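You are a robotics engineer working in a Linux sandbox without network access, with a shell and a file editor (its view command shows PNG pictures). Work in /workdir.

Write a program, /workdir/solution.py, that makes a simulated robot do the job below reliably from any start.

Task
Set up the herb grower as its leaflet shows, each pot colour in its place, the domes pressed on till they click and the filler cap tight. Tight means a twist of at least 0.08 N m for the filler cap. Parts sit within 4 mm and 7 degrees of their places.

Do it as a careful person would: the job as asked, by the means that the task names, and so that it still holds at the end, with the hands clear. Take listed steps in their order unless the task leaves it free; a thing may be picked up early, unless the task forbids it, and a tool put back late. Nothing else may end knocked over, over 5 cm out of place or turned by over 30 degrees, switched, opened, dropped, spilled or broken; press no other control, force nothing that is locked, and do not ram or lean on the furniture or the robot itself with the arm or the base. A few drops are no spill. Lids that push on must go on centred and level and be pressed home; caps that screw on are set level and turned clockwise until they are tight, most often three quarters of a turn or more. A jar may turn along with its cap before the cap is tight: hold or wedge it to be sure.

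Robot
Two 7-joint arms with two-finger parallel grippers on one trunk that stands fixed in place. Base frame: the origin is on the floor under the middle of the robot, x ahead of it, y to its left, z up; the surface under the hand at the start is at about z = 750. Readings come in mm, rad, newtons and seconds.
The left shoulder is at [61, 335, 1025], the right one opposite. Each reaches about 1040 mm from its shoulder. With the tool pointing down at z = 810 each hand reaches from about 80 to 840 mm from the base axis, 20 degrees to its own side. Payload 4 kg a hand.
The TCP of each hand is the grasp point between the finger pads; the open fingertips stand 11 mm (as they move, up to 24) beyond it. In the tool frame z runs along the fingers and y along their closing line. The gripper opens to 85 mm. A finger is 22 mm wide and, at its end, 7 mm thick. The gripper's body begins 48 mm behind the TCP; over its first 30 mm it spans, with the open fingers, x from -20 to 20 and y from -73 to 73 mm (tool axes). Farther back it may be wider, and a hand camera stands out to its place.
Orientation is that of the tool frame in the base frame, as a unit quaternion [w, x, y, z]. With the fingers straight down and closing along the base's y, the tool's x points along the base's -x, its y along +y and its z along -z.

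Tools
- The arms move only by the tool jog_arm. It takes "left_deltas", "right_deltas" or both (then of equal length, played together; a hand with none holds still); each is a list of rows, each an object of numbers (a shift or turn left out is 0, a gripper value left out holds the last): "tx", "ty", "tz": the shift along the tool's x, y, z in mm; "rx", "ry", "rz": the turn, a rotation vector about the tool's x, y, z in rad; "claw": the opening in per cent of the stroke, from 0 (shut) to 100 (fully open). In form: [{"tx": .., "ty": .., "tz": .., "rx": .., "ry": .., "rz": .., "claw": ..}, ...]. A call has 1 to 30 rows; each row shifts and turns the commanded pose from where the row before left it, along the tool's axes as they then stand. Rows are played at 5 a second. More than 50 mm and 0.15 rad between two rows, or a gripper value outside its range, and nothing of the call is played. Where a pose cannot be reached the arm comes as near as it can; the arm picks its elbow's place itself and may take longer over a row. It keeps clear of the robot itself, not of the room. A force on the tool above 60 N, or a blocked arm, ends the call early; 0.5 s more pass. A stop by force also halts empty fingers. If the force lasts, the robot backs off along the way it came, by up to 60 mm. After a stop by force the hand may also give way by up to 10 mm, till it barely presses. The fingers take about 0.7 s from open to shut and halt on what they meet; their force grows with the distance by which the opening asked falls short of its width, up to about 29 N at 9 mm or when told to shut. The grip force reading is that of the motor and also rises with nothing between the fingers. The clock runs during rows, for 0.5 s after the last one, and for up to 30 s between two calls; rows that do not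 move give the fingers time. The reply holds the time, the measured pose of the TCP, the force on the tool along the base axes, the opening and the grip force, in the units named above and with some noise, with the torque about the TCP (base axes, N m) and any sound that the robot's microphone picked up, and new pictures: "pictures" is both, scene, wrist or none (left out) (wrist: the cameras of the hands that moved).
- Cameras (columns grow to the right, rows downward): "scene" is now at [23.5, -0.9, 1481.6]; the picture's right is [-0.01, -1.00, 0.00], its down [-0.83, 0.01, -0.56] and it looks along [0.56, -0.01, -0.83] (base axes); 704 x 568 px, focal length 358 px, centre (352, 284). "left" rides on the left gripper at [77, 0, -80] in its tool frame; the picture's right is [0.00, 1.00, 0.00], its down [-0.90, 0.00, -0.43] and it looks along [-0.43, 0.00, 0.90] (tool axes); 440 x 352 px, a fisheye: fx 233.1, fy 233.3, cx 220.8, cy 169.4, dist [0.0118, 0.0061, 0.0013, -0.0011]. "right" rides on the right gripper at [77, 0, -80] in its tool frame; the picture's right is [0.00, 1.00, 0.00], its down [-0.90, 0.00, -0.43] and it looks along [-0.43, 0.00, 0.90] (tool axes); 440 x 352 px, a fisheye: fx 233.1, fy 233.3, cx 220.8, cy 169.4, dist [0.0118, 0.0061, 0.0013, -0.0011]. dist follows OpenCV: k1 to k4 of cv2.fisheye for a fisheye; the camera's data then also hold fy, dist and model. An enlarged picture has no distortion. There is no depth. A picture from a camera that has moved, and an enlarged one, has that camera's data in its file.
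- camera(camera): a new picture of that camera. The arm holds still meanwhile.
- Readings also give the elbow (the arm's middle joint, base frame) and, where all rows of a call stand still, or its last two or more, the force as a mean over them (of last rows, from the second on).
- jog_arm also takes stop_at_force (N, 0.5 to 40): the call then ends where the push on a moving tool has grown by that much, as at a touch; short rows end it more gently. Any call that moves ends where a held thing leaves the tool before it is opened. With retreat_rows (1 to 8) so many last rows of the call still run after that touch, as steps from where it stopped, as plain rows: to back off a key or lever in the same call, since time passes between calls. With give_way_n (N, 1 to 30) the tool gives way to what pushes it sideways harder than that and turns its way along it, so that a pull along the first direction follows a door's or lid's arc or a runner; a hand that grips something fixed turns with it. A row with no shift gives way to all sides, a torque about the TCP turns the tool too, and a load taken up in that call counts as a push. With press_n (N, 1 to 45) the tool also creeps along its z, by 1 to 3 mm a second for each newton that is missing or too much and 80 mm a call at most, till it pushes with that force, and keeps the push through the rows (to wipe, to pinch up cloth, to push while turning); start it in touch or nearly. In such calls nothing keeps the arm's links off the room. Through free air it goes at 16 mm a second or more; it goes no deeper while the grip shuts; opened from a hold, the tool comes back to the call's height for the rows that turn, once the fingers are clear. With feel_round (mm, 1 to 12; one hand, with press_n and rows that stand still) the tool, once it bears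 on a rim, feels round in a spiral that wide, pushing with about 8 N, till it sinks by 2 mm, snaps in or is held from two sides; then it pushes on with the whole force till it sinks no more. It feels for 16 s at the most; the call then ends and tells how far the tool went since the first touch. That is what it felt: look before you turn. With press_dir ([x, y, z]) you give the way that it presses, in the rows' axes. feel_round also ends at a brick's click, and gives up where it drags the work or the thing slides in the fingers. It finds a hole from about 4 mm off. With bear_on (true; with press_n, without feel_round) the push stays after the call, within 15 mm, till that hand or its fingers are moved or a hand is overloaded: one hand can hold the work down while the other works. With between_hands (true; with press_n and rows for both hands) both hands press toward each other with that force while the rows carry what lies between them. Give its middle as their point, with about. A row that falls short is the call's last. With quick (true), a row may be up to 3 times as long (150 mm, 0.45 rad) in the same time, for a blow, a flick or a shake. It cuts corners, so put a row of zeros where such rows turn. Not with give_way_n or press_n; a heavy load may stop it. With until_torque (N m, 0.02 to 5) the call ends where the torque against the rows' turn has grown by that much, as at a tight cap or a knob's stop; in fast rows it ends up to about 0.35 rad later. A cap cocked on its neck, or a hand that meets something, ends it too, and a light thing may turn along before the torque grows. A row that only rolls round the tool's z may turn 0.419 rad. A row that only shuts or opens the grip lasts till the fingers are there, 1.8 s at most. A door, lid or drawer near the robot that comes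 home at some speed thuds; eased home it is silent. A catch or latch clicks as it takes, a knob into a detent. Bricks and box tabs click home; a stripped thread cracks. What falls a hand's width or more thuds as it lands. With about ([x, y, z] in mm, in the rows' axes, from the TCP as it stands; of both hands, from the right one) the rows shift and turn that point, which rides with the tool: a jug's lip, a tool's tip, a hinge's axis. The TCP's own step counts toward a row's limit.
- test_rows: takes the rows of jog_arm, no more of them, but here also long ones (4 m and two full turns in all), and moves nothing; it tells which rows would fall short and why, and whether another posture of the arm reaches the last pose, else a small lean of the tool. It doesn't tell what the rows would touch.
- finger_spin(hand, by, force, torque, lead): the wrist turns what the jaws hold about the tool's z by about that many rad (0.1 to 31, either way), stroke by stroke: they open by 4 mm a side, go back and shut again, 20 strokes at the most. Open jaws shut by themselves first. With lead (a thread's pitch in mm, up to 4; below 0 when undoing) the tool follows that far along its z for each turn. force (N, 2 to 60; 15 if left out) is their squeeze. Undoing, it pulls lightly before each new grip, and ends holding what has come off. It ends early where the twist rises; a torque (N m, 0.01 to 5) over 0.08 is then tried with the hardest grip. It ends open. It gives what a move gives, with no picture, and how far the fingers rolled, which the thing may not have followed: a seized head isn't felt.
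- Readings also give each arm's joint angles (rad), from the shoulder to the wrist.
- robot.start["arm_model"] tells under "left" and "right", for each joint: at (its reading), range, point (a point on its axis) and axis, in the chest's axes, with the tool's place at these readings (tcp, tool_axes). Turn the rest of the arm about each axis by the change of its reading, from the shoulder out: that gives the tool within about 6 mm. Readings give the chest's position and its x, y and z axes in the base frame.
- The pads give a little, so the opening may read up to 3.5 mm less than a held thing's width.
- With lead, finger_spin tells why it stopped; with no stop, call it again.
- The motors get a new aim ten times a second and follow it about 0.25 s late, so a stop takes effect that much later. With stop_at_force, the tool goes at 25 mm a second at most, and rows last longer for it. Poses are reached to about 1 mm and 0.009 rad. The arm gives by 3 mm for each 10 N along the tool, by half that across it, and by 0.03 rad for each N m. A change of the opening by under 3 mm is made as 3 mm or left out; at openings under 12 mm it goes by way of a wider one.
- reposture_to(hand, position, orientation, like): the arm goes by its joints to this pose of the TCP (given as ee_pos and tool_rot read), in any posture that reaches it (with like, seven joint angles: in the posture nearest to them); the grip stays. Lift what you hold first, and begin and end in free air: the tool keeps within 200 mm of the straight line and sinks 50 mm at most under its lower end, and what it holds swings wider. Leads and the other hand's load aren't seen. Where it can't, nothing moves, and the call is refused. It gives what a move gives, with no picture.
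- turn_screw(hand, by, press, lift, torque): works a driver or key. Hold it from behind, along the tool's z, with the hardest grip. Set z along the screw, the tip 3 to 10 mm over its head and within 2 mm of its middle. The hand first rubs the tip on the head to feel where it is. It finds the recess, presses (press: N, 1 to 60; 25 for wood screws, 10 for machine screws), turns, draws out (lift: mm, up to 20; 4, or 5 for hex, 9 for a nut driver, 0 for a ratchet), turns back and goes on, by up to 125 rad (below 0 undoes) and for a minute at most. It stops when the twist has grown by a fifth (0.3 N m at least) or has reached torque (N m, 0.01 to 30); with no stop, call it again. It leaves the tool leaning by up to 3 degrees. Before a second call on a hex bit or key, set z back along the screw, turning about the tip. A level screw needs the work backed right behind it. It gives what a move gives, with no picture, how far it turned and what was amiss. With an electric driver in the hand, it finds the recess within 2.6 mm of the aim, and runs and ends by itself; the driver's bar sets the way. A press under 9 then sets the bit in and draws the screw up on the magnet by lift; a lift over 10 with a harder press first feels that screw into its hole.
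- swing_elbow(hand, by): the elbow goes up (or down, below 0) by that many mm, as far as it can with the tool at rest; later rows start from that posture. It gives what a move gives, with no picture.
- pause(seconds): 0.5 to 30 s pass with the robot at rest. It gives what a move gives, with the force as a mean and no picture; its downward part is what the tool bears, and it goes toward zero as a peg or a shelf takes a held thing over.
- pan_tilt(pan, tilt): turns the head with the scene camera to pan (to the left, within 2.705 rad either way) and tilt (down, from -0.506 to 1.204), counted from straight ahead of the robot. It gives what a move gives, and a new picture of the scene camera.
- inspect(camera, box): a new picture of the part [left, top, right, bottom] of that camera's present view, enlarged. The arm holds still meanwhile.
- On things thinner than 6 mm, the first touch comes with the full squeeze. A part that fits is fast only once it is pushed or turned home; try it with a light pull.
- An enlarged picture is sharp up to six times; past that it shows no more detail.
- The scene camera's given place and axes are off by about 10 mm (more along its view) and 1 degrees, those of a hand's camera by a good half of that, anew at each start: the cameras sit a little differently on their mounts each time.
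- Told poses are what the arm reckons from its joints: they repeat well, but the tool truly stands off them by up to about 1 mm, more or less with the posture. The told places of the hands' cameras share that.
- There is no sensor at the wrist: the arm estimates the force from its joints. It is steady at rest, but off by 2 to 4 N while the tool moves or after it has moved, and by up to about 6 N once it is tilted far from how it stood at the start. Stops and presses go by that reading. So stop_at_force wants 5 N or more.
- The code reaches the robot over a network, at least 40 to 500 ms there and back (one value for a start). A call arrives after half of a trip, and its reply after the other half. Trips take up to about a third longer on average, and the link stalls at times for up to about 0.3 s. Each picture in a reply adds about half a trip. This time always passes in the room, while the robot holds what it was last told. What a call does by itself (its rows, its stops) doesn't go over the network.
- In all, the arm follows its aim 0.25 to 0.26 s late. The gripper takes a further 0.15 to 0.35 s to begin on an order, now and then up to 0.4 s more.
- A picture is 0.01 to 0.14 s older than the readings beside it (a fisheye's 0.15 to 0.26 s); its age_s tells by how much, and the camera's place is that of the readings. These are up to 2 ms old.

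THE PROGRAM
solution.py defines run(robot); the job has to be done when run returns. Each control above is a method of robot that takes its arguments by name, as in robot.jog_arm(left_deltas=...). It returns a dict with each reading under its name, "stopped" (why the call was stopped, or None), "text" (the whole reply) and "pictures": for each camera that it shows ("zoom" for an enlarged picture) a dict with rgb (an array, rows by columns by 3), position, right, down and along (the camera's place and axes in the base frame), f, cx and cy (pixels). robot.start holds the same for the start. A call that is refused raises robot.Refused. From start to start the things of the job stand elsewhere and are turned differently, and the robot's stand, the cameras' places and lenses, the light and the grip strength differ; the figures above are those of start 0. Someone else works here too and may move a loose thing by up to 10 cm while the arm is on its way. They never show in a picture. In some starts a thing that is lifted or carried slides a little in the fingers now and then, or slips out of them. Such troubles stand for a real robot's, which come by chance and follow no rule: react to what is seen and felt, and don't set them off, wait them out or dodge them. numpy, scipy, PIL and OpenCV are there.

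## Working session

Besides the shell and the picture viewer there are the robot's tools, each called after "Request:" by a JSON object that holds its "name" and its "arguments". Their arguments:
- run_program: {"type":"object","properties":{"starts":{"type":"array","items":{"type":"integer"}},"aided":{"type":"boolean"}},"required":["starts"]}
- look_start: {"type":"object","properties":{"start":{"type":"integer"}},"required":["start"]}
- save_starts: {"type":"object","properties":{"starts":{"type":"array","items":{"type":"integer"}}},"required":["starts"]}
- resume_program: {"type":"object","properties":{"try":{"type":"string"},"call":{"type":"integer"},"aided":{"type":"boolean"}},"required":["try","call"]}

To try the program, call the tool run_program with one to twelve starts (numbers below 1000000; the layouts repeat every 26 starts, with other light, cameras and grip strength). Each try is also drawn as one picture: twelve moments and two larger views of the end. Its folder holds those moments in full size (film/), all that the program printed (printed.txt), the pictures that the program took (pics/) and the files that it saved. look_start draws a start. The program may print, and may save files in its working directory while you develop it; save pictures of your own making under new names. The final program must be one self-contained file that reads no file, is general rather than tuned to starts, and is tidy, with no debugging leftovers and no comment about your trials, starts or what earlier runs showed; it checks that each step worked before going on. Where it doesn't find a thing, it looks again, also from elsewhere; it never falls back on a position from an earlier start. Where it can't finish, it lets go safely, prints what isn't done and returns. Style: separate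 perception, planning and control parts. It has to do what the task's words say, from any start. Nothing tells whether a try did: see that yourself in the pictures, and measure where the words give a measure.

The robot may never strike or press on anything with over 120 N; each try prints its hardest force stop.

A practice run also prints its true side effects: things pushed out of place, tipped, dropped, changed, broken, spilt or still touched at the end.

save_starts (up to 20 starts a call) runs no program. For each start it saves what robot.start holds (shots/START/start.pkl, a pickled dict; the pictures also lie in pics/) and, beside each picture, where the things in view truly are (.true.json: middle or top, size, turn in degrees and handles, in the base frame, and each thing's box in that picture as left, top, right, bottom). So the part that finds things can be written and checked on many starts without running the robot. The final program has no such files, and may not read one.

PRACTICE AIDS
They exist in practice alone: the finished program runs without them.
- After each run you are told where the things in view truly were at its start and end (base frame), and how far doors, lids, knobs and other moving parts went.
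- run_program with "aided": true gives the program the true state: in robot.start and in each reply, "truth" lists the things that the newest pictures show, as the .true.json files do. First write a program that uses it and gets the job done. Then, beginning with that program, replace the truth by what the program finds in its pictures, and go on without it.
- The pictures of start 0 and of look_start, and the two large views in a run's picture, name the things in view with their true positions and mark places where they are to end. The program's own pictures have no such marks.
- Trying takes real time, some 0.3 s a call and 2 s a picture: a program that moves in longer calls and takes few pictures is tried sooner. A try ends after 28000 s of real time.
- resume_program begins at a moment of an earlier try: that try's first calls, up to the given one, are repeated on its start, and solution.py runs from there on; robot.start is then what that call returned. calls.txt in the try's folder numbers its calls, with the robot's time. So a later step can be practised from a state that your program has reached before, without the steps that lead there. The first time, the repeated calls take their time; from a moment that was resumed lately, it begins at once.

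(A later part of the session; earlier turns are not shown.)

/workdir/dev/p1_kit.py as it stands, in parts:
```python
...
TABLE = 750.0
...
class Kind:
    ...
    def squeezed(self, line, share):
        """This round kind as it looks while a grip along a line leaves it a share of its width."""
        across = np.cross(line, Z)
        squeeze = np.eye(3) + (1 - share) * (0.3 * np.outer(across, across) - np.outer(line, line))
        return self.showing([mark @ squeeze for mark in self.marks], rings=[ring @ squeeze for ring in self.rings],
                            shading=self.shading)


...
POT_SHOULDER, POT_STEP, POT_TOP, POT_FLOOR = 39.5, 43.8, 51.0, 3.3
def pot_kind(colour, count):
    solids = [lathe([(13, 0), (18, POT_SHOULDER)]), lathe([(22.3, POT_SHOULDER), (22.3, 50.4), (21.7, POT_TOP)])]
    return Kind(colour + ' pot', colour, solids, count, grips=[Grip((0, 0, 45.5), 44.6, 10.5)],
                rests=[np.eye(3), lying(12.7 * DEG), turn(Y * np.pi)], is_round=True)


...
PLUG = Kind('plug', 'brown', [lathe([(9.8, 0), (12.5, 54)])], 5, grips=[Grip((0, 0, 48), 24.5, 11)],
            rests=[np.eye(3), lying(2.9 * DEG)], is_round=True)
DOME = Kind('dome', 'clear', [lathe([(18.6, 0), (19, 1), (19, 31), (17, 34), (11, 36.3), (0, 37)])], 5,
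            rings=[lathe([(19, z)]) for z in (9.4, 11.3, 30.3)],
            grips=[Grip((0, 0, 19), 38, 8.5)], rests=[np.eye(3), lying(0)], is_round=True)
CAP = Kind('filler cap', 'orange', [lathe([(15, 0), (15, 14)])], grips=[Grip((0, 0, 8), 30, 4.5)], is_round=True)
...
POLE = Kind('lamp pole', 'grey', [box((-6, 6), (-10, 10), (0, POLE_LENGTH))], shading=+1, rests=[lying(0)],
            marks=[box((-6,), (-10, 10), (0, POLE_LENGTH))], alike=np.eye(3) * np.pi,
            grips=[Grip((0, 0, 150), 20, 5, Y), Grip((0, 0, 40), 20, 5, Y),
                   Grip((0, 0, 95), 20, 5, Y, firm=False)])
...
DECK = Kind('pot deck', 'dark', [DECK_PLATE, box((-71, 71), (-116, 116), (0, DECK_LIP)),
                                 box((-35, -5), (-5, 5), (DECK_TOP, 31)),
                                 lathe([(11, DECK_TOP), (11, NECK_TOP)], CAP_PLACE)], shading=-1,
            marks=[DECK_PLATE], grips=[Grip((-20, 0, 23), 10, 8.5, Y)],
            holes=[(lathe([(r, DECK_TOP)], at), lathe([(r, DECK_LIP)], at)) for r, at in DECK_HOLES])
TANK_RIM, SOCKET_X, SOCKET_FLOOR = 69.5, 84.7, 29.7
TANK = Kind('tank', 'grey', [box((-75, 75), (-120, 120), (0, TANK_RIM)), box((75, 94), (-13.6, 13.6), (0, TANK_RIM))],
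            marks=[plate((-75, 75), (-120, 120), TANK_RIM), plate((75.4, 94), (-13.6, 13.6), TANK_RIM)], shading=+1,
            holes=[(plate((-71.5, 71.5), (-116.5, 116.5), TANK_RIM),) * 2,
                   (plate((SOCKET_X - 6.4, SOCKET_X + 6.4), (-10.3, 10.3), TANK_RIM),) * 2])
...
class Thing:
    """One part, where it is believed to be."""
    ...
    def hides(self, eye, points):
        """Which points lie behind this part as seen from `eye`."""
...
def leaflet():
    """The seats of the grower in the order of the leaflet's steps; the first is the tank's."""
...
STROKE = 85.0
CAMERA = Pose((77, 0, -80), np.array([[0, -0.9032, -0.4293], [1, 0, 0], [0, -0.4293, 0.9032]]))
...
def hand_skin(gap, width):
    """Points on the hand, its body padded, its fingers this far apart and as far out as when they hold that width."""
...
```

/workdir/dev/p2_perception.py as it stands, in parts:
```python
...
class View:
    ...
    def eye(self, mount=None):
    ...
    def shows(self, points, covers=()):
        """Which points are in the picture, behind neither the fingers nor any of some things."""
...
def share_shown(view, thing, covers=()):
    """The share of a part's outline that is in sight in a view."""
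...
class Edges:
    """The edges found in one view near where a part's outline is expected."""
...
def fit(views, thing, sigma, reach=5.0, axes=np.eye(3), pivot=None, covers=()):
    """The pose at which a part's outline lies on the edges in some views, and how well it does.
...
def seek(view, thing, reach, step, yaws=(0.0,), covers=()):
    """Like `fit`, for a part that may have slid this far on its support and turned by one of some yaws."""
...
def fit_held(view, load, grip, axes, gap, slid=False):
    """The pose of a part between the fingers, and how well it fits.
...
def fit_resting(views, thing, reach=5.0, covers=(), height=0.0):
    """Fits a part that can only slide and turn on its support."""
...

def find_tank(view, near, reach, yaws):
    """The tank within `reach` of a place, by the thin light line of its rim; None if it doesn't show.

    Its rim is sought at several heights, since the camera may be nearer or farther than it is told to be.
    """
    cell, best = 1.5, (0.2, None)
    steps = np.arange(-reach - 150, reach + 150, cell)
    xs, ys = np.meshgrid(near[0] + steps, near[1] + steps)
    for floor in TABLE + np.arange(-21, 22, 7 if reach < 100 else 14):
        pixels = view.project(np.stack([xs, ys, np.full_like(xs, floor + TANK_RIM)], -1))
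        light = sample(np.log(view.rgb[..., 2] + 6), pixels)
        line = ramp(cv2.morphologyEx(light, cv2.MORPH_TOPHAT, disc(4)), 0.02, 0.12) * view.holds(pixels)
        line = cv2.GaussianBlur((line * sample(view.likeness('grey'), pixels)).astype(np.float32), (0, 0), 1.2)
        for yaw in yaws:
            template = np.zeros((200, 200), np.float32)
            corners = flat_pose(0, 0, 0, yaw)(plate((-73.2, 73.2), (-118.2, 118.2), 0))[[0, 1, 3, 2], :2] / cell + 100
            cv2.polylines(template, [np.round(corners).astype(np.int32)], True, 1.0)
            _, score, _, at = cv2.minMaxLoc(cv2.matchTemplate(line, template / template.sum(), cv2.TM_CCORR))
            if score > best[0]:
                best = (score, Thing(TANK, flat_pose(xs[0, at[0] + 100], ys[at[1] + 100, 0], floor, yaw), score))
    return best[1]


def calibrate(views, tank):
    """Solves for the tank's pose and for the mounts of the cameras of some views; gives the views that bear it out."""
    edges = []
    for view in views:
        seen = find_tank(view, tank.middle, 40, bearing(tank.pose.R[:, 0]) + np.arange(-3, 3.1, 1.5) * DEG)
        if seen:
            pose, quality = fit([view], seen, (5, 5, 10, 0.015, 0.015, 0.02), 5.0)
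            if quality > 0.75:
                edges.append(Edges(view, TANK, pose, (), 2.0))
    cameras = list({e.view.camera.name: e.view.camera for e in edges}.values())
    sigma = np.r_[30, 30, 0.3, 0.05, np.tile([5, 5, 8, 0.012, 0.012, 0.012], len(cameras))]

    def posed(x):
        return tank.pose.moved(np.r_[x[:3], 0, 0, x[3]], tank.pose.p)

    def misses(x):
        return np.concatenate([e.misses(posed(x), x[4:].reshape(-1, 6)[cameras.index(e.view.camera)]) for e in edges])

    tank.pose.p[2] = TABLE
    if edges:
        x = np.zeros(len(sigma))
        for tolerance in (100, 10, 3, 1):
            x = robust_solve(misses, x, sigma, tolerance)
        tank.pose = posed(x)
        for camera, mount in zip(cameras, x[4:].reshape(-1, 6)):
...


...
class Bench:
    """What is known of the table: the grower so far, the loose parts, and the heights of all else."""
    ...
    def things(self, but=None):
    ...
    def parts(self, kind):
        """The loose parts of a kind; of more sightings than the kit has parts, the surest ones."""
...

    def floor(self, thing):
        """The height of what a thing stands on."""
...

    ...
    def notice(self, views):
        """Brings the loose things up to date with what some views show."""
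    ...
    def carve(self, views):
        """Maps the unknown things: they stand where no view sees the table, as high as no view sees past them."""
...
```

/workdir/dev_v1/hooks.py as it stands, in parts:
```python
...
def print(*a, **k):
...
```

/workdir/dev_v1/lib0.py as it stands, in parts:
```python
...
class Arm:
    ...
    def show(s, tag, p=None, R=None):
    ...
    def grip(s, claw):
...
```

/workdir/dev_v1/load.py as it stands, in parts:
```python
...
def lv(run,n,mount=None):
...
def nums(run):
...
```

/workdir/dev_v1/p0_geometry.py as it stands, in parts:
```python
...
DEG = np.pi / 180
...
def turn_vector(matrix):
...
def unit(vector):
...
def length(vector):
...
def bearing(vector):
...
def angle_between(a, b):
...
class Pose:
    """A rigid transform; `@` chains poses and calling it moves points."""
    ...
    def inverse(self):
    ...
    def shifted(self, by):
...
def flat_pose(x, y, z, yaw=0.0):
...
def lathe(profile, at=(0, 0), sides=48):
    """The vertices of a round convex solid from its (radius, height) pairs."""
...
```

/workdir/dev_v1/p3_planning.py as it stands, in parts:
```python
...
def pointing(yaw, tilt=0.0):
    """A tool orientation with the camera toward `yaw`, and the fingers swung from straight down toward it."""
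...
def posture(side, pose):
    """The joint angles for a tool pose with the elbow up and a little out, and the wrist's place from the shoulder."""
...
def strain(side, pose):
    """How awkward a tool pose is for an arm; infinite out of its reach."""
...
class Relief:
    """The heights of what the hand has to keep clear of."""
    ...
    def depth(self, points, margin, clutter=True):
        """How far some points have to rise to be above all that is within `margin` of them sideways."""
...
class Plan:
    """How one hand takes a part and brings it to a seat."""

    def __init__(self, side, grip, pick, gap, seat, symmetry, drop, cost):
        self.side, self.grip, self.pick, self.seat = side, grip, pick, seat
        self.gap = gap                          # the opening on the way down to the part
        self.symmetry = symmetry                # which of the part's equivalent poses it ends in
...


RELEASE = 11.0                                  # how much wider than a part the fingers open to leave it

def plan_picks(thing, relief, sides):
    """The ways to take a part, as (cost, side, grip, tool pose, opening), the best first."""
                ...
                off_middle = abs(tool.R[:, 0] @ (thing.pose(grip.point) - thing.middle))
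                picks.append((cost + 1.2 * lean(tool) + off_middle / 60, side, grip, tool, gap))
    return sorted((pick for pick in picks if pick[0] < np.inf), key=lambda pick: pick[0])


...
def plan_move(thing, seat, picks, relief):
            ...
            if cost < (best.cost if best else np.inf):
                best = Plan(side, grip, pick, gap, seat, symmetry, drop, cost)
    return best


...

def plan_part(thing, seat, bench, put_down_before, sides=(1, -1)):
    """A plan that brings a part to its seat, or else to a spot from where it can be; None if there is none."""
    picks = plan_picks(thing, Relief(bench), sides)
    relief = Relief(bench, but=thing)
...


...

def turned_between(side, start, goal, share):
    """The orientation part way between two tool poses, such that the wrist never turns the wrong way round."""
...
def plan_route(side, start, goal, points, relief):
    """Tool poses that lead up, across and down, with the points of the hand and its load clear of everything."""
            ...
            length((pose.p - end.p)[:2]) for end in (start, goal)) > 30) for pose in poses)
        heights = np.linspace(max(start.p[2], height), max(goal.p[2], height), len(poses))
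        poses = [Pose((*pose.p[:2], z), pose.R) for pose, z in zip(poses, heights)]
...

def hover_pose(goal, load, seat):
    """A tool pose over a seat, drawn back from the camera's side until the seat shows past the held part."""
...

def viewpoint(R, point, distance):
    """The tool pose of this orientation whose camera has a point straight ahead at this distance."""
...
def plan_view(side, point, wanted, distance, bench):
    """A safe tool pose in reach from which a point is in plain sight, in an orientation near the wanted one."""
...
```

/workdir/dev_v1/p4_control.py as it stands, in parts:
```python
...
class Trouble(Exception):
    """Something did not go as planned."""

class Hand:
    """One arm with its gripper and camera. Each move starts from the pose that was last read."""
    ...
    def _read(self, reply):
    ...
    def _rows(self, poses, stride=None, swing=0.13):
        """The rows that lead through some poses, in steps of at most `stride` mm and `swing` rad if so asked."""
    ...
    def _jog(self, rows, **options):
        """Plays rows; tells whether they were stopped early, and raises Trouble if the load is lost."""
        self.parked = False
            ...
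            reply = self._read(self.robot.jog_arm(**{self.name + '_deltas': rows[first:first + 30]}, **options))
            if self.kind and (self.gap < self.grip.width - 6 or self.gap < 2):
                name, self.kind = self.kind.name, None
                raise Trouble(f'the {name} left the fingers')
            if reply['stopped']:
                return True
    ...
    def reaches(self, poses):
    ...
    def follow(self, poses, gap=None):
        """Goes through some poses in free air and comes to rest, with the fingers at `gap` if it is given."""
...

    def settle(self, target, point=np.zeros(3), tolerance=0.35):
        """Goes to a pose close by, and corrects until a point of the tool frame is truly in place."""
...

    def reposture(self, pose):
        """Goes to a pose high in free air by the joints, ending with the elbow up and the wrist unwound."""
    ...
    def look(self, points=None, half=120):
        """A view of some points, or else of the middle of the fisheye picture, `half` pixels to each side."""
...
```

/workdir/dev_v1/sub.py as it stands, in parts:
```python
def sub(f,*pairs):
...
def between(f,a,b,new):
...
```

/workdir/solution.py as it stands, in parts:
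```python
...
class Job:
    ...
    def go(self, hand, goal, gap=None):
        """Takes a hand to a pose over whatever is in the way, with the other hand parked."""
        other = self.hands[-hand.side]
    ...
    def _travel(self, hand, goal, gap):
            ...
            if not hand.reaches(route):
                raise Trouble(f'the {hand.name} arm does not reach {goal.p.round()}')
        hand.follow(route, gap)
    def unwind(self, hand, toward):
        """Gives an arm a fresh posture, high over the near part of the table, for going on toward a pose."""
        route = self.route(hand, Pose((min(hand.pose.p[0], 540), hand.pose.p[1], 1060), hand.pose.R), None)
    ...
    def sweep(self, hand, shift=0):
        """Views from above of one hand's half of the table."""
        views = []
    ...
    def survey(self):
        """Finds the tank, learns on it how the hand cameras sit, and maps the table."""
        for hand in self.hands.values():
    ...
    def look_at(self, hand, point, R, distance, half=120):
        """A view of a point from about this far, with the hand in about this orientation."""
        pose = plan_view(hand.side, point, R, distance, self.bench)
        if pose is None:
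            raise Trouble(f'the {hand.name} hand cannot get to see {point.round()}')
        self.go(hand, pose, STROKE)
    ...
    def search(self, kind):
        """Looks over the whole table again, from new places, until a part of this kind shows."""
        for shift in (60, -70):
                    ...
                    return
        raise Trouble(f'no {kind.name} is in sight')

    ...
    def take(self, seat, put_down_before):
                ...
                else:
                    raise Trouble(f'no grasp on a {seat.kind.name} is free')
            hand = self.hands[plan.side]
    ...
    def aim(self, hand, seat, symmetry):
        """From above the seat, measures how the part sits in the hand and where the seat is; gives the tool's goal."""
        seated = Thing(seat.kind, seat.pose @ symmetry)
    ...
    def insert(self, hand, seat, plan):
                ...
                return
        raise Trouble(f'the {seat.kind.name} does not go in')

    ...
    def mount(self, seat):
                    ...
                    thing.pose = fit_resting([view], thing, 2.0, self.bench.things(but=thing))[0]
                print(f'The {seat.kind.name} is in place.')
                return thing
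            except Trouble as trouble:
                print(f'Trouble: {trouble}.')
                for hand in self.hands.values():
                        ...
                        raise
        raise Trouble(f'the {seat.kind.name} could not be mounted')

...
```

```bash
cd /workdir; python3 - <<'EOF'
import sys; sys.path.insert(0,'dev')
from sub import *
sub('p1_kit.py',"(22.3, 50.4), (21.7, POT_TOP)","(22.3, 50), (21.3, POT_TOP)","(0.3 * np.outer(across","(0.1 * np.outer(across")
# perception: choosing the tank, following the grower
sub('p2_perception.py','def find_tank(view, near, reach, yaws):','def tank_rim(view, near, reach, yaws):',
'''def calibrate(views, tank):''','''def sight_tank(view, near, reach, yaws):
    """The tank as one view shows it, scored by how well its shape fits; None if it doesn't show."""
    seen = tank_rim(view, near, reach, yaws)
    if seen:
        seen.pose, seen.score = fit([view], seen, (5, 5, 10, 0.015, 0.015, 0.02), 5.0)
    return seen if seen and seen.score > 0.75 else None


def find_tank(views):
    """The tank as the best of some views from above shows it; None if none does."""
    tanks = filter(None, (sight_tank(view, view.eye().p, 260, np.arange(-30, 31, 2) * DEG) for view in views))
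    tank = max(tanks, key=lambda thing: thing.score, default=None)
    return tank and Thing(TANK, flat_pose(*tank.pose.p[:2], TABLE, bearing(tank.pose.R[:, 0])))


def calibrate(views, tank):''',
'''        seen = find_tank(view, tank.middle, 40, bearing(tank.pose.R[:, 0]) + np.arange(-3, 3.1, 1.5) * DEG)
        if seen:
            pose, quality = fit([view], seen, (5, 5, 10, 0.015, 0.015, 0.02), 5.0)
            if quality > 0.75:
                edges.append(Edges(view, TANK, pose, (), 2.0))
''','''        seen = sight_tank(view, tank.middle, 40, bearing(tank.pose.R[:, 0]) + np.arange(-3, 3.1, 1.5) * DEG)
        if seen:
            edges.append(Edges(view, TANK, seen.pose, (), 2.0))
''',
'''    tank.pose.p[2] = TABLE
''','',
'''    def floor(self, thing):''','''    def move_grower(self, change):
        for thing in self.built:
            thing.pose = change @ thing.pose

    def track_grower(self, view, covers=(), far=False):
        """Follows the grower to where a view shows it; tells whether it does show it."""
        base = self.built[:2][-1]
        thing, covers = Thing(base.kind.close, base.pose), [*covers, *self.built[2:]]
        if far:
            pose, quality = seek(view, thing, 112, 4, np.arange(-30, 31, 2) * DEG, covers)
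        else:
            pose, quality = fit([view], thing, (2, 2, 0, 0, 0, 0.01), 4.0, covers=covers)
        if quality > 0.7:
            self.move_grower(pose @ base.pose.inverse())
        return quality > 0.7

    def floor(self, thing):''')
# planning
sub('p3_planning.py','def plan_picks(thing, relief, sides):','def plan_picks(thing, relief, sides, failed=()):',
'''                picks.append((cost + 1.2''','''                cost += 3 * sum(side == plan.side and length(tool.p - plan.pick.p) < 25
                                and length(turn_vector(tool.R @ plan.pick.R.T)) < 35 * DEG for plan in failed)
                picks.append((cost + 1.2''',
'def plan_part(thing, seat, bench, put_down_before, sides=(1, -1)):','def plan_part(thing, seat, bench, put_down_before, failed, sides=(1, -1)):',
'picks = plan_picks(thing, Relief(bench), sides)','picks = plan_picks(thing, Relief(bench), sides, failed)',
'''        heights = np.linspace(''','''        if len(poses) > 4:
            height = max(height, CRUISE - min((points @ pose.R[2]).min() for pose in poses))
        heights = np.linspace(''',
'''def turned_between(''','''CRUISE = TABLE + 95                             # long moves keep above any part, known or not


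def turned_between(''')
between('p3_planning.py','def hover_pose(','def viewpoint(','''def hover_pose(goal, load, seat, points, relief):
    """A tool pose over a seat, drawn back from the camera's side until the seat shows past the held part."""
    mouth = seat.pose.p + lathe([(20, seat.entry)], sides=12)
    back = -unit(goal.R[:, 0] * (1, 1, 0))
    for shift in (0, 15, 30, 45, 0):
        rise = max(relief.depth(goal(points) + back * share * shift, 4) for share in (0, 0.5, 1))
        by = Z * max(seat.entry + 25, rise + 14) + back * shift
        if Thing(load.kind, load.pose.shifted(by)).hides((goal.shifted(by) @ CAMERA).p, mouth).mean() < 0.45:
            break
    return goal.shifted(by)


''')
# control
sub('p4_control.py','''class Hand:''','''class Slipped(Trouble):
    """A part has left the fingers."""


class Hand:''',
'''            if self.kind and (self.gap < self.grip.width - 6 or self.gap < 2):
                name, self.kind = self.kind.name, None
                raise Trouble(f'the {name} left the fingers')
''','''            if self.kind and self.gap < 0.65 * self.grip.width:
                name, self.kind = self.kind.name, None
                raise Slipped(f'the {name} left the fingers')
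''',"raises Trouble if the load is lost","raises Slipped if the load is lost")
between('p4_control.py','    def settle(','    def reposture(','''    def feel_to(self, target, stride=4.0, expected=-np.inf):
        """Goes down to a pose unless it meets something on the way; tells whether it did.

        The force reading drifts, so a touch above the height at which one is expected has to be felt twice.
        """
        touch = np.inf
        for _ in range(5):
            over = Pose((*target.p[:2], max(target.p[2], self.pose.p[2] - 1)), target.R)
            if not self._jog(self._rows([over, target], stride), stop_at_force=7):
                return False
            if self.pose.p[2] < expected or self.pose.p[2] > touch - 1.5:
                break
            touch, stride = self.pose.p[2], min(stride, 2.5)
        return True

    def press(self, force, **options):
        """Presses straight down with a force."""
        self._jog([{'tz': 0.0}] * 5, press_n=force, press_dir=list(self.pose.R.T @ -Z), **options)

    def relax(self):
        """Takes the push off what the hand bears on."""
        if self.force[2] > 8:
            self._jog(self._rows([self.pose.shifted(Z * (self.force[2] - 4) / 3.3)]) + [{'tz': 0.0}] * 2)

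    def set_gap(self, gap):
        self._jog([{'claw': 100 * min(gap, STROKE) / STROKE}])

    def grasp(self, thing, grip):
        """Shuts the fingers on a part; tells whether they have got something as wide as it."""
        self.set_gap(0)
        if not 0.82 * grip.width < self.gap < grip.width + 3:
            return False
        self.kind, self.grip, self.hold = thing.kind, grip, self.pose.inverse() @ thing.pose
        self.hold.p[1] -= self.hold(grip.point)[1]
        up = unit(self.pose.R[2] * (1, 0, 1))
        self.axes = np.c_[np.cross(Y, up), Y, up]
        return True

    def release(self):
        self.kind = None
        self.set_gap(self.grip.width + RELEASE)

    def screw(self, by, torque):
        """Turns what it holds clockwise; gives how far it went, and whether the twist rose to this torque."""
        self.kind = None
        reply = self._read(self.robot.finger_spin(hand=self.name, by=by, force=25, torque=torque, lead=2.8))
        return reply['fingers rolled'], 'twist' in (reply['stopped'] or '')

''')
EOF
cat > dev/p5_job.py <<'EOF'


# ======================================================================================
# The job
# ======================================================================================

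CAP_TORQUE = 0.16


def around(point, radius):
    return point + radius * np.vstack([np.eye(3), -np.eye(3)])


class Job:
    def __init__(self, robot):
        self.hands = {hand.side: hand for hand in (Hand(robot, 'left'), Hand(robot, 'right'))}
        self.bench = None
        self.seats = leaflet()
        self.failed = []                        # the plans that came to nothing

    # ---- Getting about ---------------------------------------------------------------------

    @staticmethod
    def home(hand):
        return Pose((420, 520 * hand.side, 1080), pointing(0, 10 * DEG))

    def route(self, hand, goal, gap):
        points = hand.points(max(hand.gap, gap or 0))
        if self.bench is None:
            return [goal]
        return plan_route(hand.side, hand.pose, goal, points, Relief(self.bench))

    def go(self, hand, goal, gap=None):
        """Takes a hand to a pose over whatever is in the way, with the other hand parked."""
        other = self.hands[-hand.side]
        if not other.parked:
            self.park(other)
        self._travel(hand, goal, gap)

    def _travel(self, hand, goal, gap):
        route = self.route(hand, goal, gap)
        if not hand.reaches(route):
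            self.unwind(hand, goal)
            route = self.route(hand, goal, gap)
            if not hand.reaches(route):
                raise Trouble(f'the {hand.name} arm does not reach {goal.p.round()}')
        hand.follow(route, gap)

    def unwind(self, hand, toward):
        """Gives an arm a fresh posture, high over the near part of the table, for going on toward a pose."""
        route = self.route(hand, Pose((min(hand.pose.p[0], 540), hand.pose.p[1], 1060), hand.pose.R), None)
        while len(route) > 1 and not hand.reaches(route):
            route = route[:len(route) // 2]
        hand.follow(route)
        goal = Pose((480, np.clip(toward.p[1], *sorted((50 * hand.side, 520 * hand.side))), 1080), toward.R)
        hand.reposture(goal if strain(hand.side, goal) < 2 else self.home(hand))

    def park(self, hand):
        self._travel(hand, self.home(hand), None)
        if abs(hand.joints - posture(hand.side, hand.pose)[0]).max() > 1.2:
            hand.reposture(self.home(hand))
        hand.parked = True

    # ---- Looking ---------------------------------------------------------------------------

    def sweep(self, hand, shift=0):
        """Views from above of one hand's half of the table."""
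        views = []
        for x, y in ((430, 440), (720, 440), (720, 150), (430, 150)):
            self.go(hand, Pose((x, (y + shift) * hand.side, 1150), pointing(0, 25 * DEG)), STROKE)
            views.append(hand.look(half=125))
        return views

    def circle(self, hand, tank, turned=0):
        """Views of the tank from three sides."""
        views = []
        for yaw, tilt, distance in ((-75, 5, 230), (-10, 40, 210), (60, 10, 230)):
            R = pointing((yaw + turned) * hand.side * DEG, tilt * DEG)
            self.go(hand, viewpoint(R, tank.pose((0, 0, TANK_RIM)), distance))
            views.append(hand.look(half=150))
        return views

    def survey(self):
        """Finds the tank, learns on it how the hand cameras sit, and maps the table."""
        for hand in self.hands.values():
            hand.reposture(self.home(hand))
            hand.parked = True
        for shift, turned in ((0, 0), (-70, 25), (50, -20)):
            overhead = [view for hand in self.hands.values() for view in self.sweep(hand, shift)]
            tank = find_tank(overhead)
            if tank:
                self.bench = Bench(tank)
                close = [view for side in (-1, 1) for view in self.circle(self.hands[side], tank, turned)]
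                cameras = [view.camera for view in calibrate(overhead + close, tank)]
                if all(cameras.count(hand.camera) >= 3 for hand in self.hands.values()):
                    self.bench.notice(overhead)
                    self.bench.carve(overhead)
                    self.seats[0].part = tank
                    return
        raise Trouble('the tank cannot be made out')

    def look_at(self, hand, point, R, distance, half=120):
        """A view of a point from about this far, with the hand in about this orientation."""
        pose = plan_view(hand.side, point, R, distance, self.bench)
        if pose is None:
            raise Trouble(f'the {hand.name} hand cannot get to see {point.round()}')
        self.go(hand, pose, STROKE)
        return hand.look(half=half)

    def search(self, kind):
        """Looks over the whole table again, from new places, until a part of this kind shows."""
        for shift in (60, -70):
            for hand in self.hands.values():
                self.bench.notice(self.sweep(hand, shift))
                if self.bench.parts(kind):
                    return
        raise Trouble(f'no {kind.name} is in sight')

    def find_grower(self, hand):
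        """Looks for the grower from high above where it was."""
        for yaw, tilt in ((0, 15), (-60, 5), (60, 5)):
            R = pointing(yaw * DEG, tilt * DEG)
            self.go(hand, viewpoint(R, self.bench.tank.pose((0, 0, TANK_RIM)), 380))
            if self.bench.track_grower(hand.look(half=130), [hand.load] if hand.kind else [], far=True):
                return
        raise Trouble('the grower cannot be made out')

    # ---- Taking a part ---------------------------------------------------------------------

    def choose(self, seat, put_down_before):
        """A loose part for a seat, and a plan for it."""
        if not self.bench.parts(seat.kind):
            self.search(seat.kind)
        for thing in sorted(self.bench.parts(seat.kind), key=lambda part: length(part.middle - seat.pose.p)):
            plan = plan_part(thing, seat, self.bench, put_down_before, self.failed)
            if plan:
                return thing, plan
        raise Trouble(f'no grasp on a {seat.kind.name} is free')

    def confirm(self, hand, thing, R):
        """A part as it shows from close by; if it is gone, None, and a wider look is taken."""
        view = self.look_at(hand, thing.middle, R, 150 + thing.kind.size * 0.8)
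        self.bench.notice([view])
        for part in self.bench.loose:
            if (part.kind is thing.kind and length(part.middle - thing.middle) < 20
                    and share_shown(view, part, self.bench.built) > 0.7):
                return part
        self.bench.notice([self.look_at(hand, thing.middle, R, 330)])
        return None

    def take(self, seat, put_down_before):
        """Picks up a part for a seat; gives the hand and its plan."""
        for _ in range(8):
            thing, plan = self.choose(seat, put_down_before)
            hand = self.hands[plan.side]
            thing = self.confirm(hand, thing, plan.pick.R)
            closer = thing and plan_part(thing, seat, self.bench, put_down_before, self.failed, (hand.side,))
            if closer and self.grasp(hand, thing, closer):
                return hand, closer
            self.failed.append(closer or plan)
        raise Trouble(f'no {seat.kind.name} could be picked up')

    def grasp(self, hand, thing, plan):
        """Comes down over a part and grips it; tells whether that worked."""
        tips = plan.pick(hand_skin(plan.gap, plan.grip.width))[:, 2].min()
        self.go(hand, plan.pick.shifted(Z * (thing.top + 14 - tips)), plan.gap)
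        low_enough = plan.pick.p[2] + 3
        if not hand.feel_to(plan.pick, expected=low_enough) or hand.pose.p[2] < low_enough:
            if hand.grasp(thing, plan.grip):
                self.bench.loose.remove(thing)
                return True
            hand.set_gap(plan.gap)
        print(f'The fingers missed the {thing.kind.name}.')
        hand.rise(50)
        return False

    def put_down(self, hand, pose):
        """Sets the held part on the table, to lie in this pose."""
        goal = pose @ hand.hold.inverse()
        self.go(hand, goal.shifted(Z * 15))
        hand.feel_to(goal.shifted(-Z * 8), 2.5, expected=goal.p[2] + 2)
        self.bench.loose.append(hand.load)
        hand.release()
        hand.rise(40)

    # ---- Mounting it -----------------------------------------------------------------------

    @staticmethod
    def check_hold(hand, view):
        """Measures how the part sits between the fingers; tells whether it has slid."""
        known = view, hand.load, hand.grip, hand.pose.R @ hand.axes, hand.gap
        pose, quality = fit_held(*known)
        slid, quality_if_slid = fit_held(*known, slid=True)
        has_slid = quality < 0.55 and quality_if_slid > max(0.6, quality + 0.2)
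        if has_slid or quality > 0.45:
            hand.hold = hand.pose.inverse() @ (slid if has_slid else pose)
        return has_slid

    def find_mouth(self, hand, view, seat):
        """Brings a seat's place up to date with a view from above it; tells whether it shows there."""
        if seat.mouth is None:
            return True
        carrier = seat.carrier
        covers = [hand.load] + [thing for thing in self.bench.built[2:] if thing is not carrier and thing.kind is not PLUG]
        yaws = np.arange(-1, 1.1, 0.5) * DEG if seat.kind is DECK else (0.0,)
        pose, quality = seek(view, Thing(seat.mouth, carrier.pose), 4, 0.5, yaws, covers)
        if quality > 0.6 and carrier.kind.is_round:
            carrier.pose = pose
        elif quality > 0.6:
            self.bench.move_grower(pose @ carrier.pose.inverse())
        return quality > 0.6

    def aim(self, hand, seat, symmetry):
        """From above the seat, measures how the part sits in the hand and where the seat is; gives the tool's goal."""
        searched = False
        for _ in range(4):
            seated = Thing(seat.kind, seat.pose @ symmetry)
            goal = seated.pose @ hand.hold.inverse()
            self.go(hand, hover_pose(goal, seated, seat, hand.points(hand.gap), Relief(self.bench)))
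            load = hand.load
            view = hand.look(np.vstack([load.pose(load.kind.skin), around(seat.pose.p + Z * seat.entry, 32)]))
            if self.check_hold(hand, view):
                continue
            if self.find_mouth(hand, view, seat) or searched:
                break
            self.find_grower(hand)
            searched = True
        return seat.pose @ symmetry @ hand.hold.inverse()

    @staticmethod
    def lower(hand, seat, goal, drop):
        """Lowers the part into its seat and presses it home if it needs that; tells whether it went in."""
        end, mouth = goal.shifted(Z * (drop + seat.thread)), goal.shifted(Z * seat.entry)
        deep_enough = end.p[2] + max(2.5, 0.4 * (seat.entry - drop - 20))
        hand.sounds.clear()
        hand.follow([Pose((*goal.p[:2], hand.pose.p[2]), goal.R), mouth.shifted(Z * 7)])
        if not hand.feel_to(mouth.shifted(-Z * 4), 2.0, expected=np.inf if seat.push else deep_enough):
            hand.feel_to(end.shifted(-Z * (0 if drop else 5)), expected=deep_enough)
        if seat.push or hand.pose.p[2] > deep_enough:
            hand.press(min(seat.push or 6, 12))
        if hand.pose.p[2] > deep_enough and 'snap' not in hand.sounds:
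            hand.press(max(seat.push, 8), feel_round=3)
        if seat.kind is DOME:
            for force in (seat.push, seat.push + 8):
                if 'snap' not in hand.sounds and hand.pose.p[2] < deep_enough + 1:
                    hand.press(force)
        went_in = 'snap' in hand.sounds if seat.kind is DOME else hand.pose.p[2] < deep_enough
        hand.relax()
        return went_in

    def insert(self, hand, seat, plan):
        for _ in range(3):
            if self.lower(hand, seat, self.aim(hand, seat, plan.symmetry), plan.drop):
                return
        raise Trouble(f'the {seat.kind.name} does not go in')

    @staticmethod
    def tighten(hand):
        """Screws the cap down until the twist rises, and rises again at once on a second try."""
        for _ in range(5):
            rolled, stopped = hand.screw(16, CAP_TORQUE)
            if stopped and rolled < 0.8:
                return
        raise Trouble('the filler cap does not get tight')

    def check_seated(self, hand, seat):
        """Looks at a part that was let go in its seat; gives its pose, and whether it truly sits there."""
        kind, views = seat.kind, []
        covers = self.bench.things()
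        top = seat.pose(kind.middle) + Z * (kind.height / 2 - 5)
        for R in (hand.pose.R, pointing(bearing(hand.pose.R[:, 0]) + np.pi / 2, 50 * DEG)):
            views.append(self.look_at(hand, top, R, 130 + kind.size * 0.6, 110))
            self.bench.track_grower(views[-1], [Thing(kind, seat.pose)] if kind is not DECK else [])
            thing = Thing(kind.close, seat.pose)
            pose, quality = fit(views, thing, (2.5, 2.5, 3, 0.03, 0.03, 0.02), 5.0, covers=covers)
            off = pose(kind.middle) - thing.middle
            if quality > 0.6 and off[2] < 3 and length(off[:2]) < 5.5 and angle_between(pose.R[:, 2], Z) < 6 * DEG:
                if kind is POLE:
                    return fit(views, thing, (0.2, 0.2, 0, 0.02, 0.02, 0.01), 3.0, pivot=seat.pose.p, covers=covers)[0], True
                return fit_resting(views, thing, 3.0, covers)[0], True
        return (pose, False) if quality > 0.6 else (seat.pose, True)

    def attempt(self, seat, put_down_before):
        """One go at bringing a part to its seat; tells whether it was only put down on the way."""
        hand, plan = self.take(seat, put_down_before)
        try:
            if plan.seat is not seat:
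                self.put_down(hand, plan.seat.pose @ plan.symmetry)
                return True
            self.insert(hand, seat, plan)
            if seat.kind is CAP:
                self.tighten(hand)
            else:
                hand.release()
        except Slipped as trouble:
            print(f'Trouble: {trouble}.')
            place = hand.pose.p * (1, 1, 0) + Z * TABLE
            hand.rise(40)
            self.bench.notice([self.look_at(hand, place, hand.pose.R, 330)])
            return False
        except Trouble as trouble:
            print(f'Trouble: {trouble}.')
            self.failed.append(plan)
            if hand.kind:
                self.put_down(hand, plan.origin)
            return False
        hand.rise(45)
        pose, sits = self.check_seated(hand, seat)
        thing = Thing(seat.kind, pose)
        if sits:
            seat.part = thing
        (self.bench.built if sits else self.bench.loose).append(thing)
        return False

    def mount(self, seat):
        put_down_before, self.failed = False, []
        for _ in range(7):
            put_down_before = self.attempt(seat, put_down_before)
            if seat.part:
                print(f'The {seat.kind.name} is in place.')
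                return
        raise Trouble(f'the {seat.kind.name} could not be mounted')

    def build(self):
        if not self.bench:
            self.survey()
        for seat in self.seats:
            if not seat.part:
                self.mount(seat)
        for hand in self.hands.values():
            self.park(hand)


def run(robot):
    Job(robot).build()
EOF
python3 - <<'EOF'
import sys; sys.path.insert(0,'dev')
from sub import *
sub('p3_planning.py','def __init__(self, side, grip, pick, gap, seat, symmetry, drop, cost):\n        self.side, self.grip, self.pick, self.seat = side, grip, pick, seat\n',
'def __init__(self, side, grip, pick, gap, origin, seat, symmetry, drop, cost):\n        self.side, self.grip, self.pick, self.seat = side, grip, pick, seat\n        self.origin = origin                    # the pose in which the part lies\n',
'Plan(side, grip, pick, gap, seat, symmetry','Plan(side, grip, pick, gap, thing.pose, seat, symmetry')
EOF
./mk.sh; python3 - <<'EOF'
import sys; sys.path.insert(0,'dev')
exec(open('dev/load.py').read())
for run in ('011_start0','011_start2','011_start3','011_start4','006_start1','006_start5','006_start9'):
    V=[lv(run,n) for n in nums(run)[:14]]
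    for v in V: v.camera.mount=np.zeros(6)
    t0=time.process_time()
    O=[v for v in V if v.eye().p[2]>1200][:8]
    tank=find_tank(O); t1=time.process_time()-t0
    if not tank: print(run,None); continue
    p=tank.pose.p.round(); r=calibrate(V,tank)
    print(run,len(O),p,[v.camera.name[0] for v in r],tank.pose.p,'%.0f %.0f'%(t1,time.process_time()-t0))
EOF
```

```text
1938 solution.py
011_start0 8 [569. -45. 750.] ['l', 'l', 'l', 'l', 'l', 'r', 'r', 'r', 'r', 'r'] [563.84 -40.53 749.96] 7 9
011_start2 8 [563. -96. 750.] ['l', 'l', 'l', 'l', 'l', 'r', 'r', 'r', 'r', 'r'] [564.83 -89.76 749.25] 7 9
011_start3 8 [565. -37. 750.] ['l', 'l', 'l', 'l', 'l', 'r', 'r', 'r', 'r'] [564.89 -39.94 749.96] 7 8
011_start4 8 [561. -82. 750.] ['l', 'l', 'l', 'l', 'r', 'r', 'r', 'r', 'r', 'r'] [565.03 -89.81 750.01] 7 9
006_start1 None
006_start5 None
006_start9 None
```

```bash
cd /workdir; python3 - <<'EOF'
import sys; sys.path.insert(0,'dev')
exec(open('dev/load.py').read())
for run in ('006_start1','006_start5','011_start4'):
    V=[lv(run,n) for n in nums(run)[:14]]
    for v in V: v.camera.mount=np.zeros(6)
    O=[v for v in V if v.eye().p[2]>1200][:8]
    print(run,len(V),[v.eye().p.round() for v in V[:3]],len(O))
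    for v in O:
        s=tank_rim(v,v.eye().p,260,np.arange(-30,31,2)*DEG)
        if s:
            p,q=fit([v],s,(5,5,10,.015,.015,.02),5.0); print('  ',v.n,s.pose.p.round(),round(s.score,2),p.p.round(),round(q,2))
EOF
```

```text
006_start1 0 [] 0
006_start5 0 [] 0
011_start4 14 [array([ 465.,  440., 1256.]), array([ 756.,  441., 1255.]), array([ 755.,  149., 1256.])] 8
   11 [947.  -9. 757.] 0.37 [946.  -8. 755.] 0.25
   14 [567. -97. 743.] 0.44 [564. -93. 755.] 0.88
   31 [ 835. -179.  757.] 0.21 [ 835. -176.  755.] 0.33
   34 [562. -81. 743.] 0.5 [561. -82. 742.] 0.97
   37 [563. -84. 729.] 0.71 [562. -86. 738.] 0.95
```

Request:
{"name": "run_program", "arguments": {"starts": [1,3,9,21], "aided": true}}

```text
start 1: the program ran to its end; ended at 1107 s after 554 calls; force stops 0; side effects: none; picture: runs/015_start1/film.png
truly, at the start (base frame, mm): pot deck middle [599.0, 313.0, 765.0], turned 163.0 degrees; green net pot middle [484.0, 540.0, 776.0], turned -9.0 degrees; seedling plug middle [863.0, -311.0, 777.0], turned 150.0 degrees; purple net pot middle [860.0, 391.0, 776.0], turned -7.0 degrees; seedling plug middle [567.0, -482.0, 777.0], turned -92.0 degrees; yellow net pot middle [716.0, -24.0, 776.0], turned -56.0 degrees; seedling plug middle [613.0, -432.0, 777.0], turned -132.0 degrees; yellow net pot middle [820.0, 313.0, 776.0], turned -109.0 degrees; seedling plug middle [507.0, -387.0, 782.0], turned 159.0 degrees; green net pot middle [709.0, 54.0, 776.0], turned -76.0 degrees; seedling plug middle [347.0, -479.0, 777.0], turned -39.0 degrees; level float middle [570.0, -356.0, 790.0], turned 19.0 degrees; lamp pole middle [557.0, 475.0, 756.0], turned -88.0 degrees; grow lamp middle [683.0, -242.0, 766.0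], turned -91.0 degrees; grow dome middle [707.0, 136.0, 768.0], turned -172.0 degrees; grow dome middle [789.0, -289.0, 768.0], turned -174.0 degrees
truly, at the end (base frame, mm): pot deck middle [566.0, 10.0, 827.0], turned -93.0 degrees; green net pot middle [532.0, -28.0, 810.0], turned -145.0 degrees; seedling plug middle [603.0, 85.0, 815.0], turned -143.0 degrees; purple net pot middle [600.0, 8.0, 810.0], turned -43.0 degrees; seedling plug middle [537.0, 51.0, 815.0], turned 70.0 degrees; yellow net pot middle [597.0, -67.0, 810.0], turned -57.0 degrees; seedling plug middle [598.0, -66.0, 815.0], turned -87.0 degrees; yellow net pot middle [536.0, 51.0, 810.0], turned -169.0 degrees; seedling plug middle [601.0, 7.0, 815.0], turned -173.0 degrees; green net pot middle [603.0, 84.0, 810.0], turned -48.0 degrees; seedling plug middle [531.0, -27.0, 815.0], turned 32.0 degrees; level float middle [527.0, 108.0, 815.0], turned 77.0 degrees; lamp pole middle [650.0, 6.0, 875.0], turned 87.0 degrees; grow lamp middle [597.0, 9.0, 956.0], turned -93.0 degrees; grow dome middle [603.0, 84.0, 847.0], turned -173.0 degrees; grow dome middle [597.0, -67.0, 847.0], turned -148.0 degrees
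278 The fingers missed the green pot.
782 Trouble: the dome does not go in.

start 3: the program ran to its end; ended at 819 s after 482 calls; force stops 0; side effects: none; picture: runs/015_start3/film.png
truly, at the start (base frame, mm): pot deck middle [411.0, 230.0, 765.0], turned -163.0 degrees; green net pot middle [672.0, 195.0, 776.0], turned 30.0 degrees; seedling plug middle [431.0, -94.0, 777.0], turned -137.0 degrees; purple net pot middle [856.0, 189.0, 776.0], turned -1.0 degrees; seedling plug middle [563.0, -535.0, 777.0], turned 68.0 degrees; yellow net pot middle [728.0, 113.0, 776.0], turned -8.0 degrees; seedling plug middle [414.0, -294.0, 777.0], turned -72.0 degrees; yellow net pot middle [701.0, 423.0, 776.0], turned -79.0 degrees; seedling plug middle [359.0, -138.0, 777.0], turned 89.0 degrees; green net pot middle [849.0, 305.0, 776.0], turned -123.0 degrees; seedling plug middle [783.0, -479.0, 777.0], turned -80.0 degrees; level float middle [567.0, -301.0, 790.0], turned -76.0 degrees; lamp pole middle [500.0, 455.0, 756.0], turned -71.0 degrees; grow lamp middle [697.0, -337.0, 766.0], turned -89.0 degrees; grow dome middle [723.0, -27.0, 768.0], turned 148.0 degrees; grow dome middle [407.0, -349.0, 768.0], turned -98.0 degrees
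truly, at the end (base frame, mm): pot deck middle [564.0, -39.0, 827.0], turned -90.0 degrees; green net pot middle [598.0, 35.0, 810.0], turned 15.0 degrees; seedling plug middle [599.0, 34.0, 815.0], turned -130.0 degrees; purple net pot middle [599.0, -39.0, 810.0], turned 2.0 degrees; seedling plug middle [531.0, 3.0, 815.0], turned -133.0 degrees; yellow net pot middle [598.0, -114.0, 810.0], turned -38.0 degrees; seedling plug middle [598.0, -114.0, 815.0], turned -57.0 degrees; yellow net pot middle [532.0, 1.0, 810.0], turned -124.0 degrees; seedling plug middle [598.0, -40.0, 815.0], turned 73.0 degrees; green net pot middle [532.0, -78.0, 810.0], turned 163.0 degrees; seedling plug middle [532.0, -78.0, 815.0], turned -34.0 degrees; level float middle [521.0, 58.0, 815.0], turned -32.0 degrees; lamp pole middle [648.0, -39.0, 875.0], turned 90.0 degrees; grow lamp middle [596.0, -38.0, 956.0], turned -90.0 degrees; grow dome middle [598.0, 35.0, 847.0], turned 117.0 degrees; grow dome middle [532.0, -78.0, 847.0], turned -72.0 degrees

start 9: the program ran to its end; ended at 958 s after 521 calls; force stops 0; side effects: none; picture: runs/015_start9/film.png
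truly, at the start (base frame, mm): pot deck middle [600.0, 161.0, 765.0], turned -90.0 degrees; green net pot middle [839.0, 191.0, 776.0], turned -17.0 degrees; seedling plug middle [387.0, -496.0, 777.0], turned -77.0 degrees; purple net pot middle [757.0, 215.0, 776.0], turned -126.0 degrees; seedling plug middle [669.0, -506.0, 777.0], turned 179.0 degrees; yellow net pot middle [707.0, -140.0, 776.0], turned -151.0 degrees; seedling plug middle [448.0, -516.0, 761.0], turned 107.0 degrees; yellow net pot middle [722.0, 330.0, 776.0], turned -102.0 degrees; seedling plug middle [357.0, -415.0, 777.0], turned 78.0 degrees; green net pot middle [397.0, 123.0, 776.0], turned 168.0 degrees; seedling plug middle [339.0, -489.0, 777.0], turned 17.0 degrees; level float middle [387.0, -223.0, 790.0], turned 83.0 degrees; lamp pole middle [539.0, 312.0, 756.0], turned -91.0 degrees; grow lamp middle [705.0, -369.0, 766.0], turned -88.0 degrees; grow dome middle [417.0, -98.0, 768.0], turned 130.0 degrees; grow dome middle [330.0, -327.0, 768.0], turned 128.0 degrees
truly, at the end (base frame, mm): pot deck middle [565.0, -139.0, 827.0], turned -90.0 degrees; green net pot middle [532.0, -178.0, 810.0], turned -76.0 degrees; seedling plug middle [599.0, -212.0, 815.0], turned -51.0 degrees; purple net pot middle [599.0, -139.0, 810.0], turned -140.0 degrees; seedling plug middle [599.0, -137.0, 815.0], turned -151.0 degrees; yellow net pot middle [599.0, -214.0, 810.0], turned -166.0 degrees; seedling plug middle [533.0, -97.0, 815.0], turned 130.0 degrees; yellow net pot middle [533.0, -98.0, 810.0], turned -146.0 degrees; seedling plug middle [600.0, -63.0, 815.0], turned 93.0 degrees; green net pot middle [600.0, -63.0, 810.0], turned 135.0 degrees; seedling plug middle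 [533.0, -176.0, 815.0], turned 66.0 degrees; level float middle [521.0, -43.0, 815.0], turned 97.0 degrees; lamp pole middle [648.0, -140.0, 875.0], turned 90.0 degrees; grow lamp middle [596.0, -139.0, 956.0], turned -90.0 degrees; grow dome middle [600.0, -63.0, 847.0], turned 116.0 degrees; grow dome middle [533.0, -98.0, 847.0], turned 152.0 degrees
919 Trouble: the lamp left the fingers.

start 21: the program ran to its end; ended at 427 s after 253 calls; force stops 0; side effects: none; picture: runs/015_start21/film.png
truly, at the start (base frame, mm): pot deck middle [541.0, 286.0, 765.0], turned 31.0 degrees; green net pot middle [482.0, 494.0, 776.0], turned -82.0 degrees; seedling plug middle [613.0, -227.0, 777.0], turned -149.0 degrees; purple net pot middle [688.0, 536.0, 776.0], turned 31.0 degrees; seedling plug middle [612.0, -305.0, 777.0], turned -119.0 degrees; yellow net pot middle [946.0, 338.0, 776.0], turned 67.0 degrees; seedling plug middle [698.0, -407.0, 777.0], turned 119.0 degrees; yellow net pot middle [769.0, 282.0, 776.0], turned -27.0 degrees; seedling plug middle [524.0, -163.0, 761.0], turned 11.0 degrees; green net pot middle [846.0, 319.0, 776.0], turned 105.0 degrees; seedling plug middle [659.0, -183.0, 777.0], turned 176.0 degrees; level float middle [488.0, -120.0, 790.0], turned 168.0 degrees; lamp pole middle [631.0, 448.0, 756.0], turned -92.0 degrees; grow lamp middle [811.0, -292.0, 766.0], turned -178.0 degrees; grow dome middle [778.0, -38.0, 768.0], turned -124.0 degrees; grow dome middle [451.0, 104.0, 768.0], turned -4.0 degrees
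truly, at the end (base frame, mm): pot deck middle [615.0, 9.0, 827.0], turned -90.0 degrees; green net pot middle [583.0, -31.0, 810.0], turned -143.0 degrees; seedling plug middle [648.0, 9.0, 815.0], turned -132.0 degrees; purple net pot middle [649.0, 9.0, 810.0], turned -17.0 degrees; seedling plug middle [651.0, -65.0, 815.0], turned -103.0 degrees; yellow net pot middle [584.0, 49.0, 810.0], turned -22.0 degrees; seedling plug middle [584.0, 49.0, 815.0], turned 175.0 degrees; yellow net pot middle [650.0, -65.0, 810.0], turned -72.0 degrees; seedling plug middle [524.0, -163.0, 761.0], turned 11.0 degrees; green net pot middle [648.0, 86.0, 810.0], turned 76.0 degrees; seedling plug middle [648.0, 86.0, 815.0], turned -168.0 degrees; level float middle [488.0, -120.0, 790.0], turned 168.0 degrees; lamp pole middle [631.0, 448.0, 756.0], turned -92.0 degrees; grow lamp middle [811.0, -292.0, 766.0], turned -178.0 degrees; grow dome middle [778.0, -38.0, 768.0], turned -124.0 degrees; grow dome middle [451.0, 104.0, 768.0], turned -4.0 degrees
133 Trouble: the left arm does not reach [ 646.  -44. 1089.].
f'no grasp on a {seat.kind.name} is free')
<run_path>.Trouble: no grasp on a plug is free
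```

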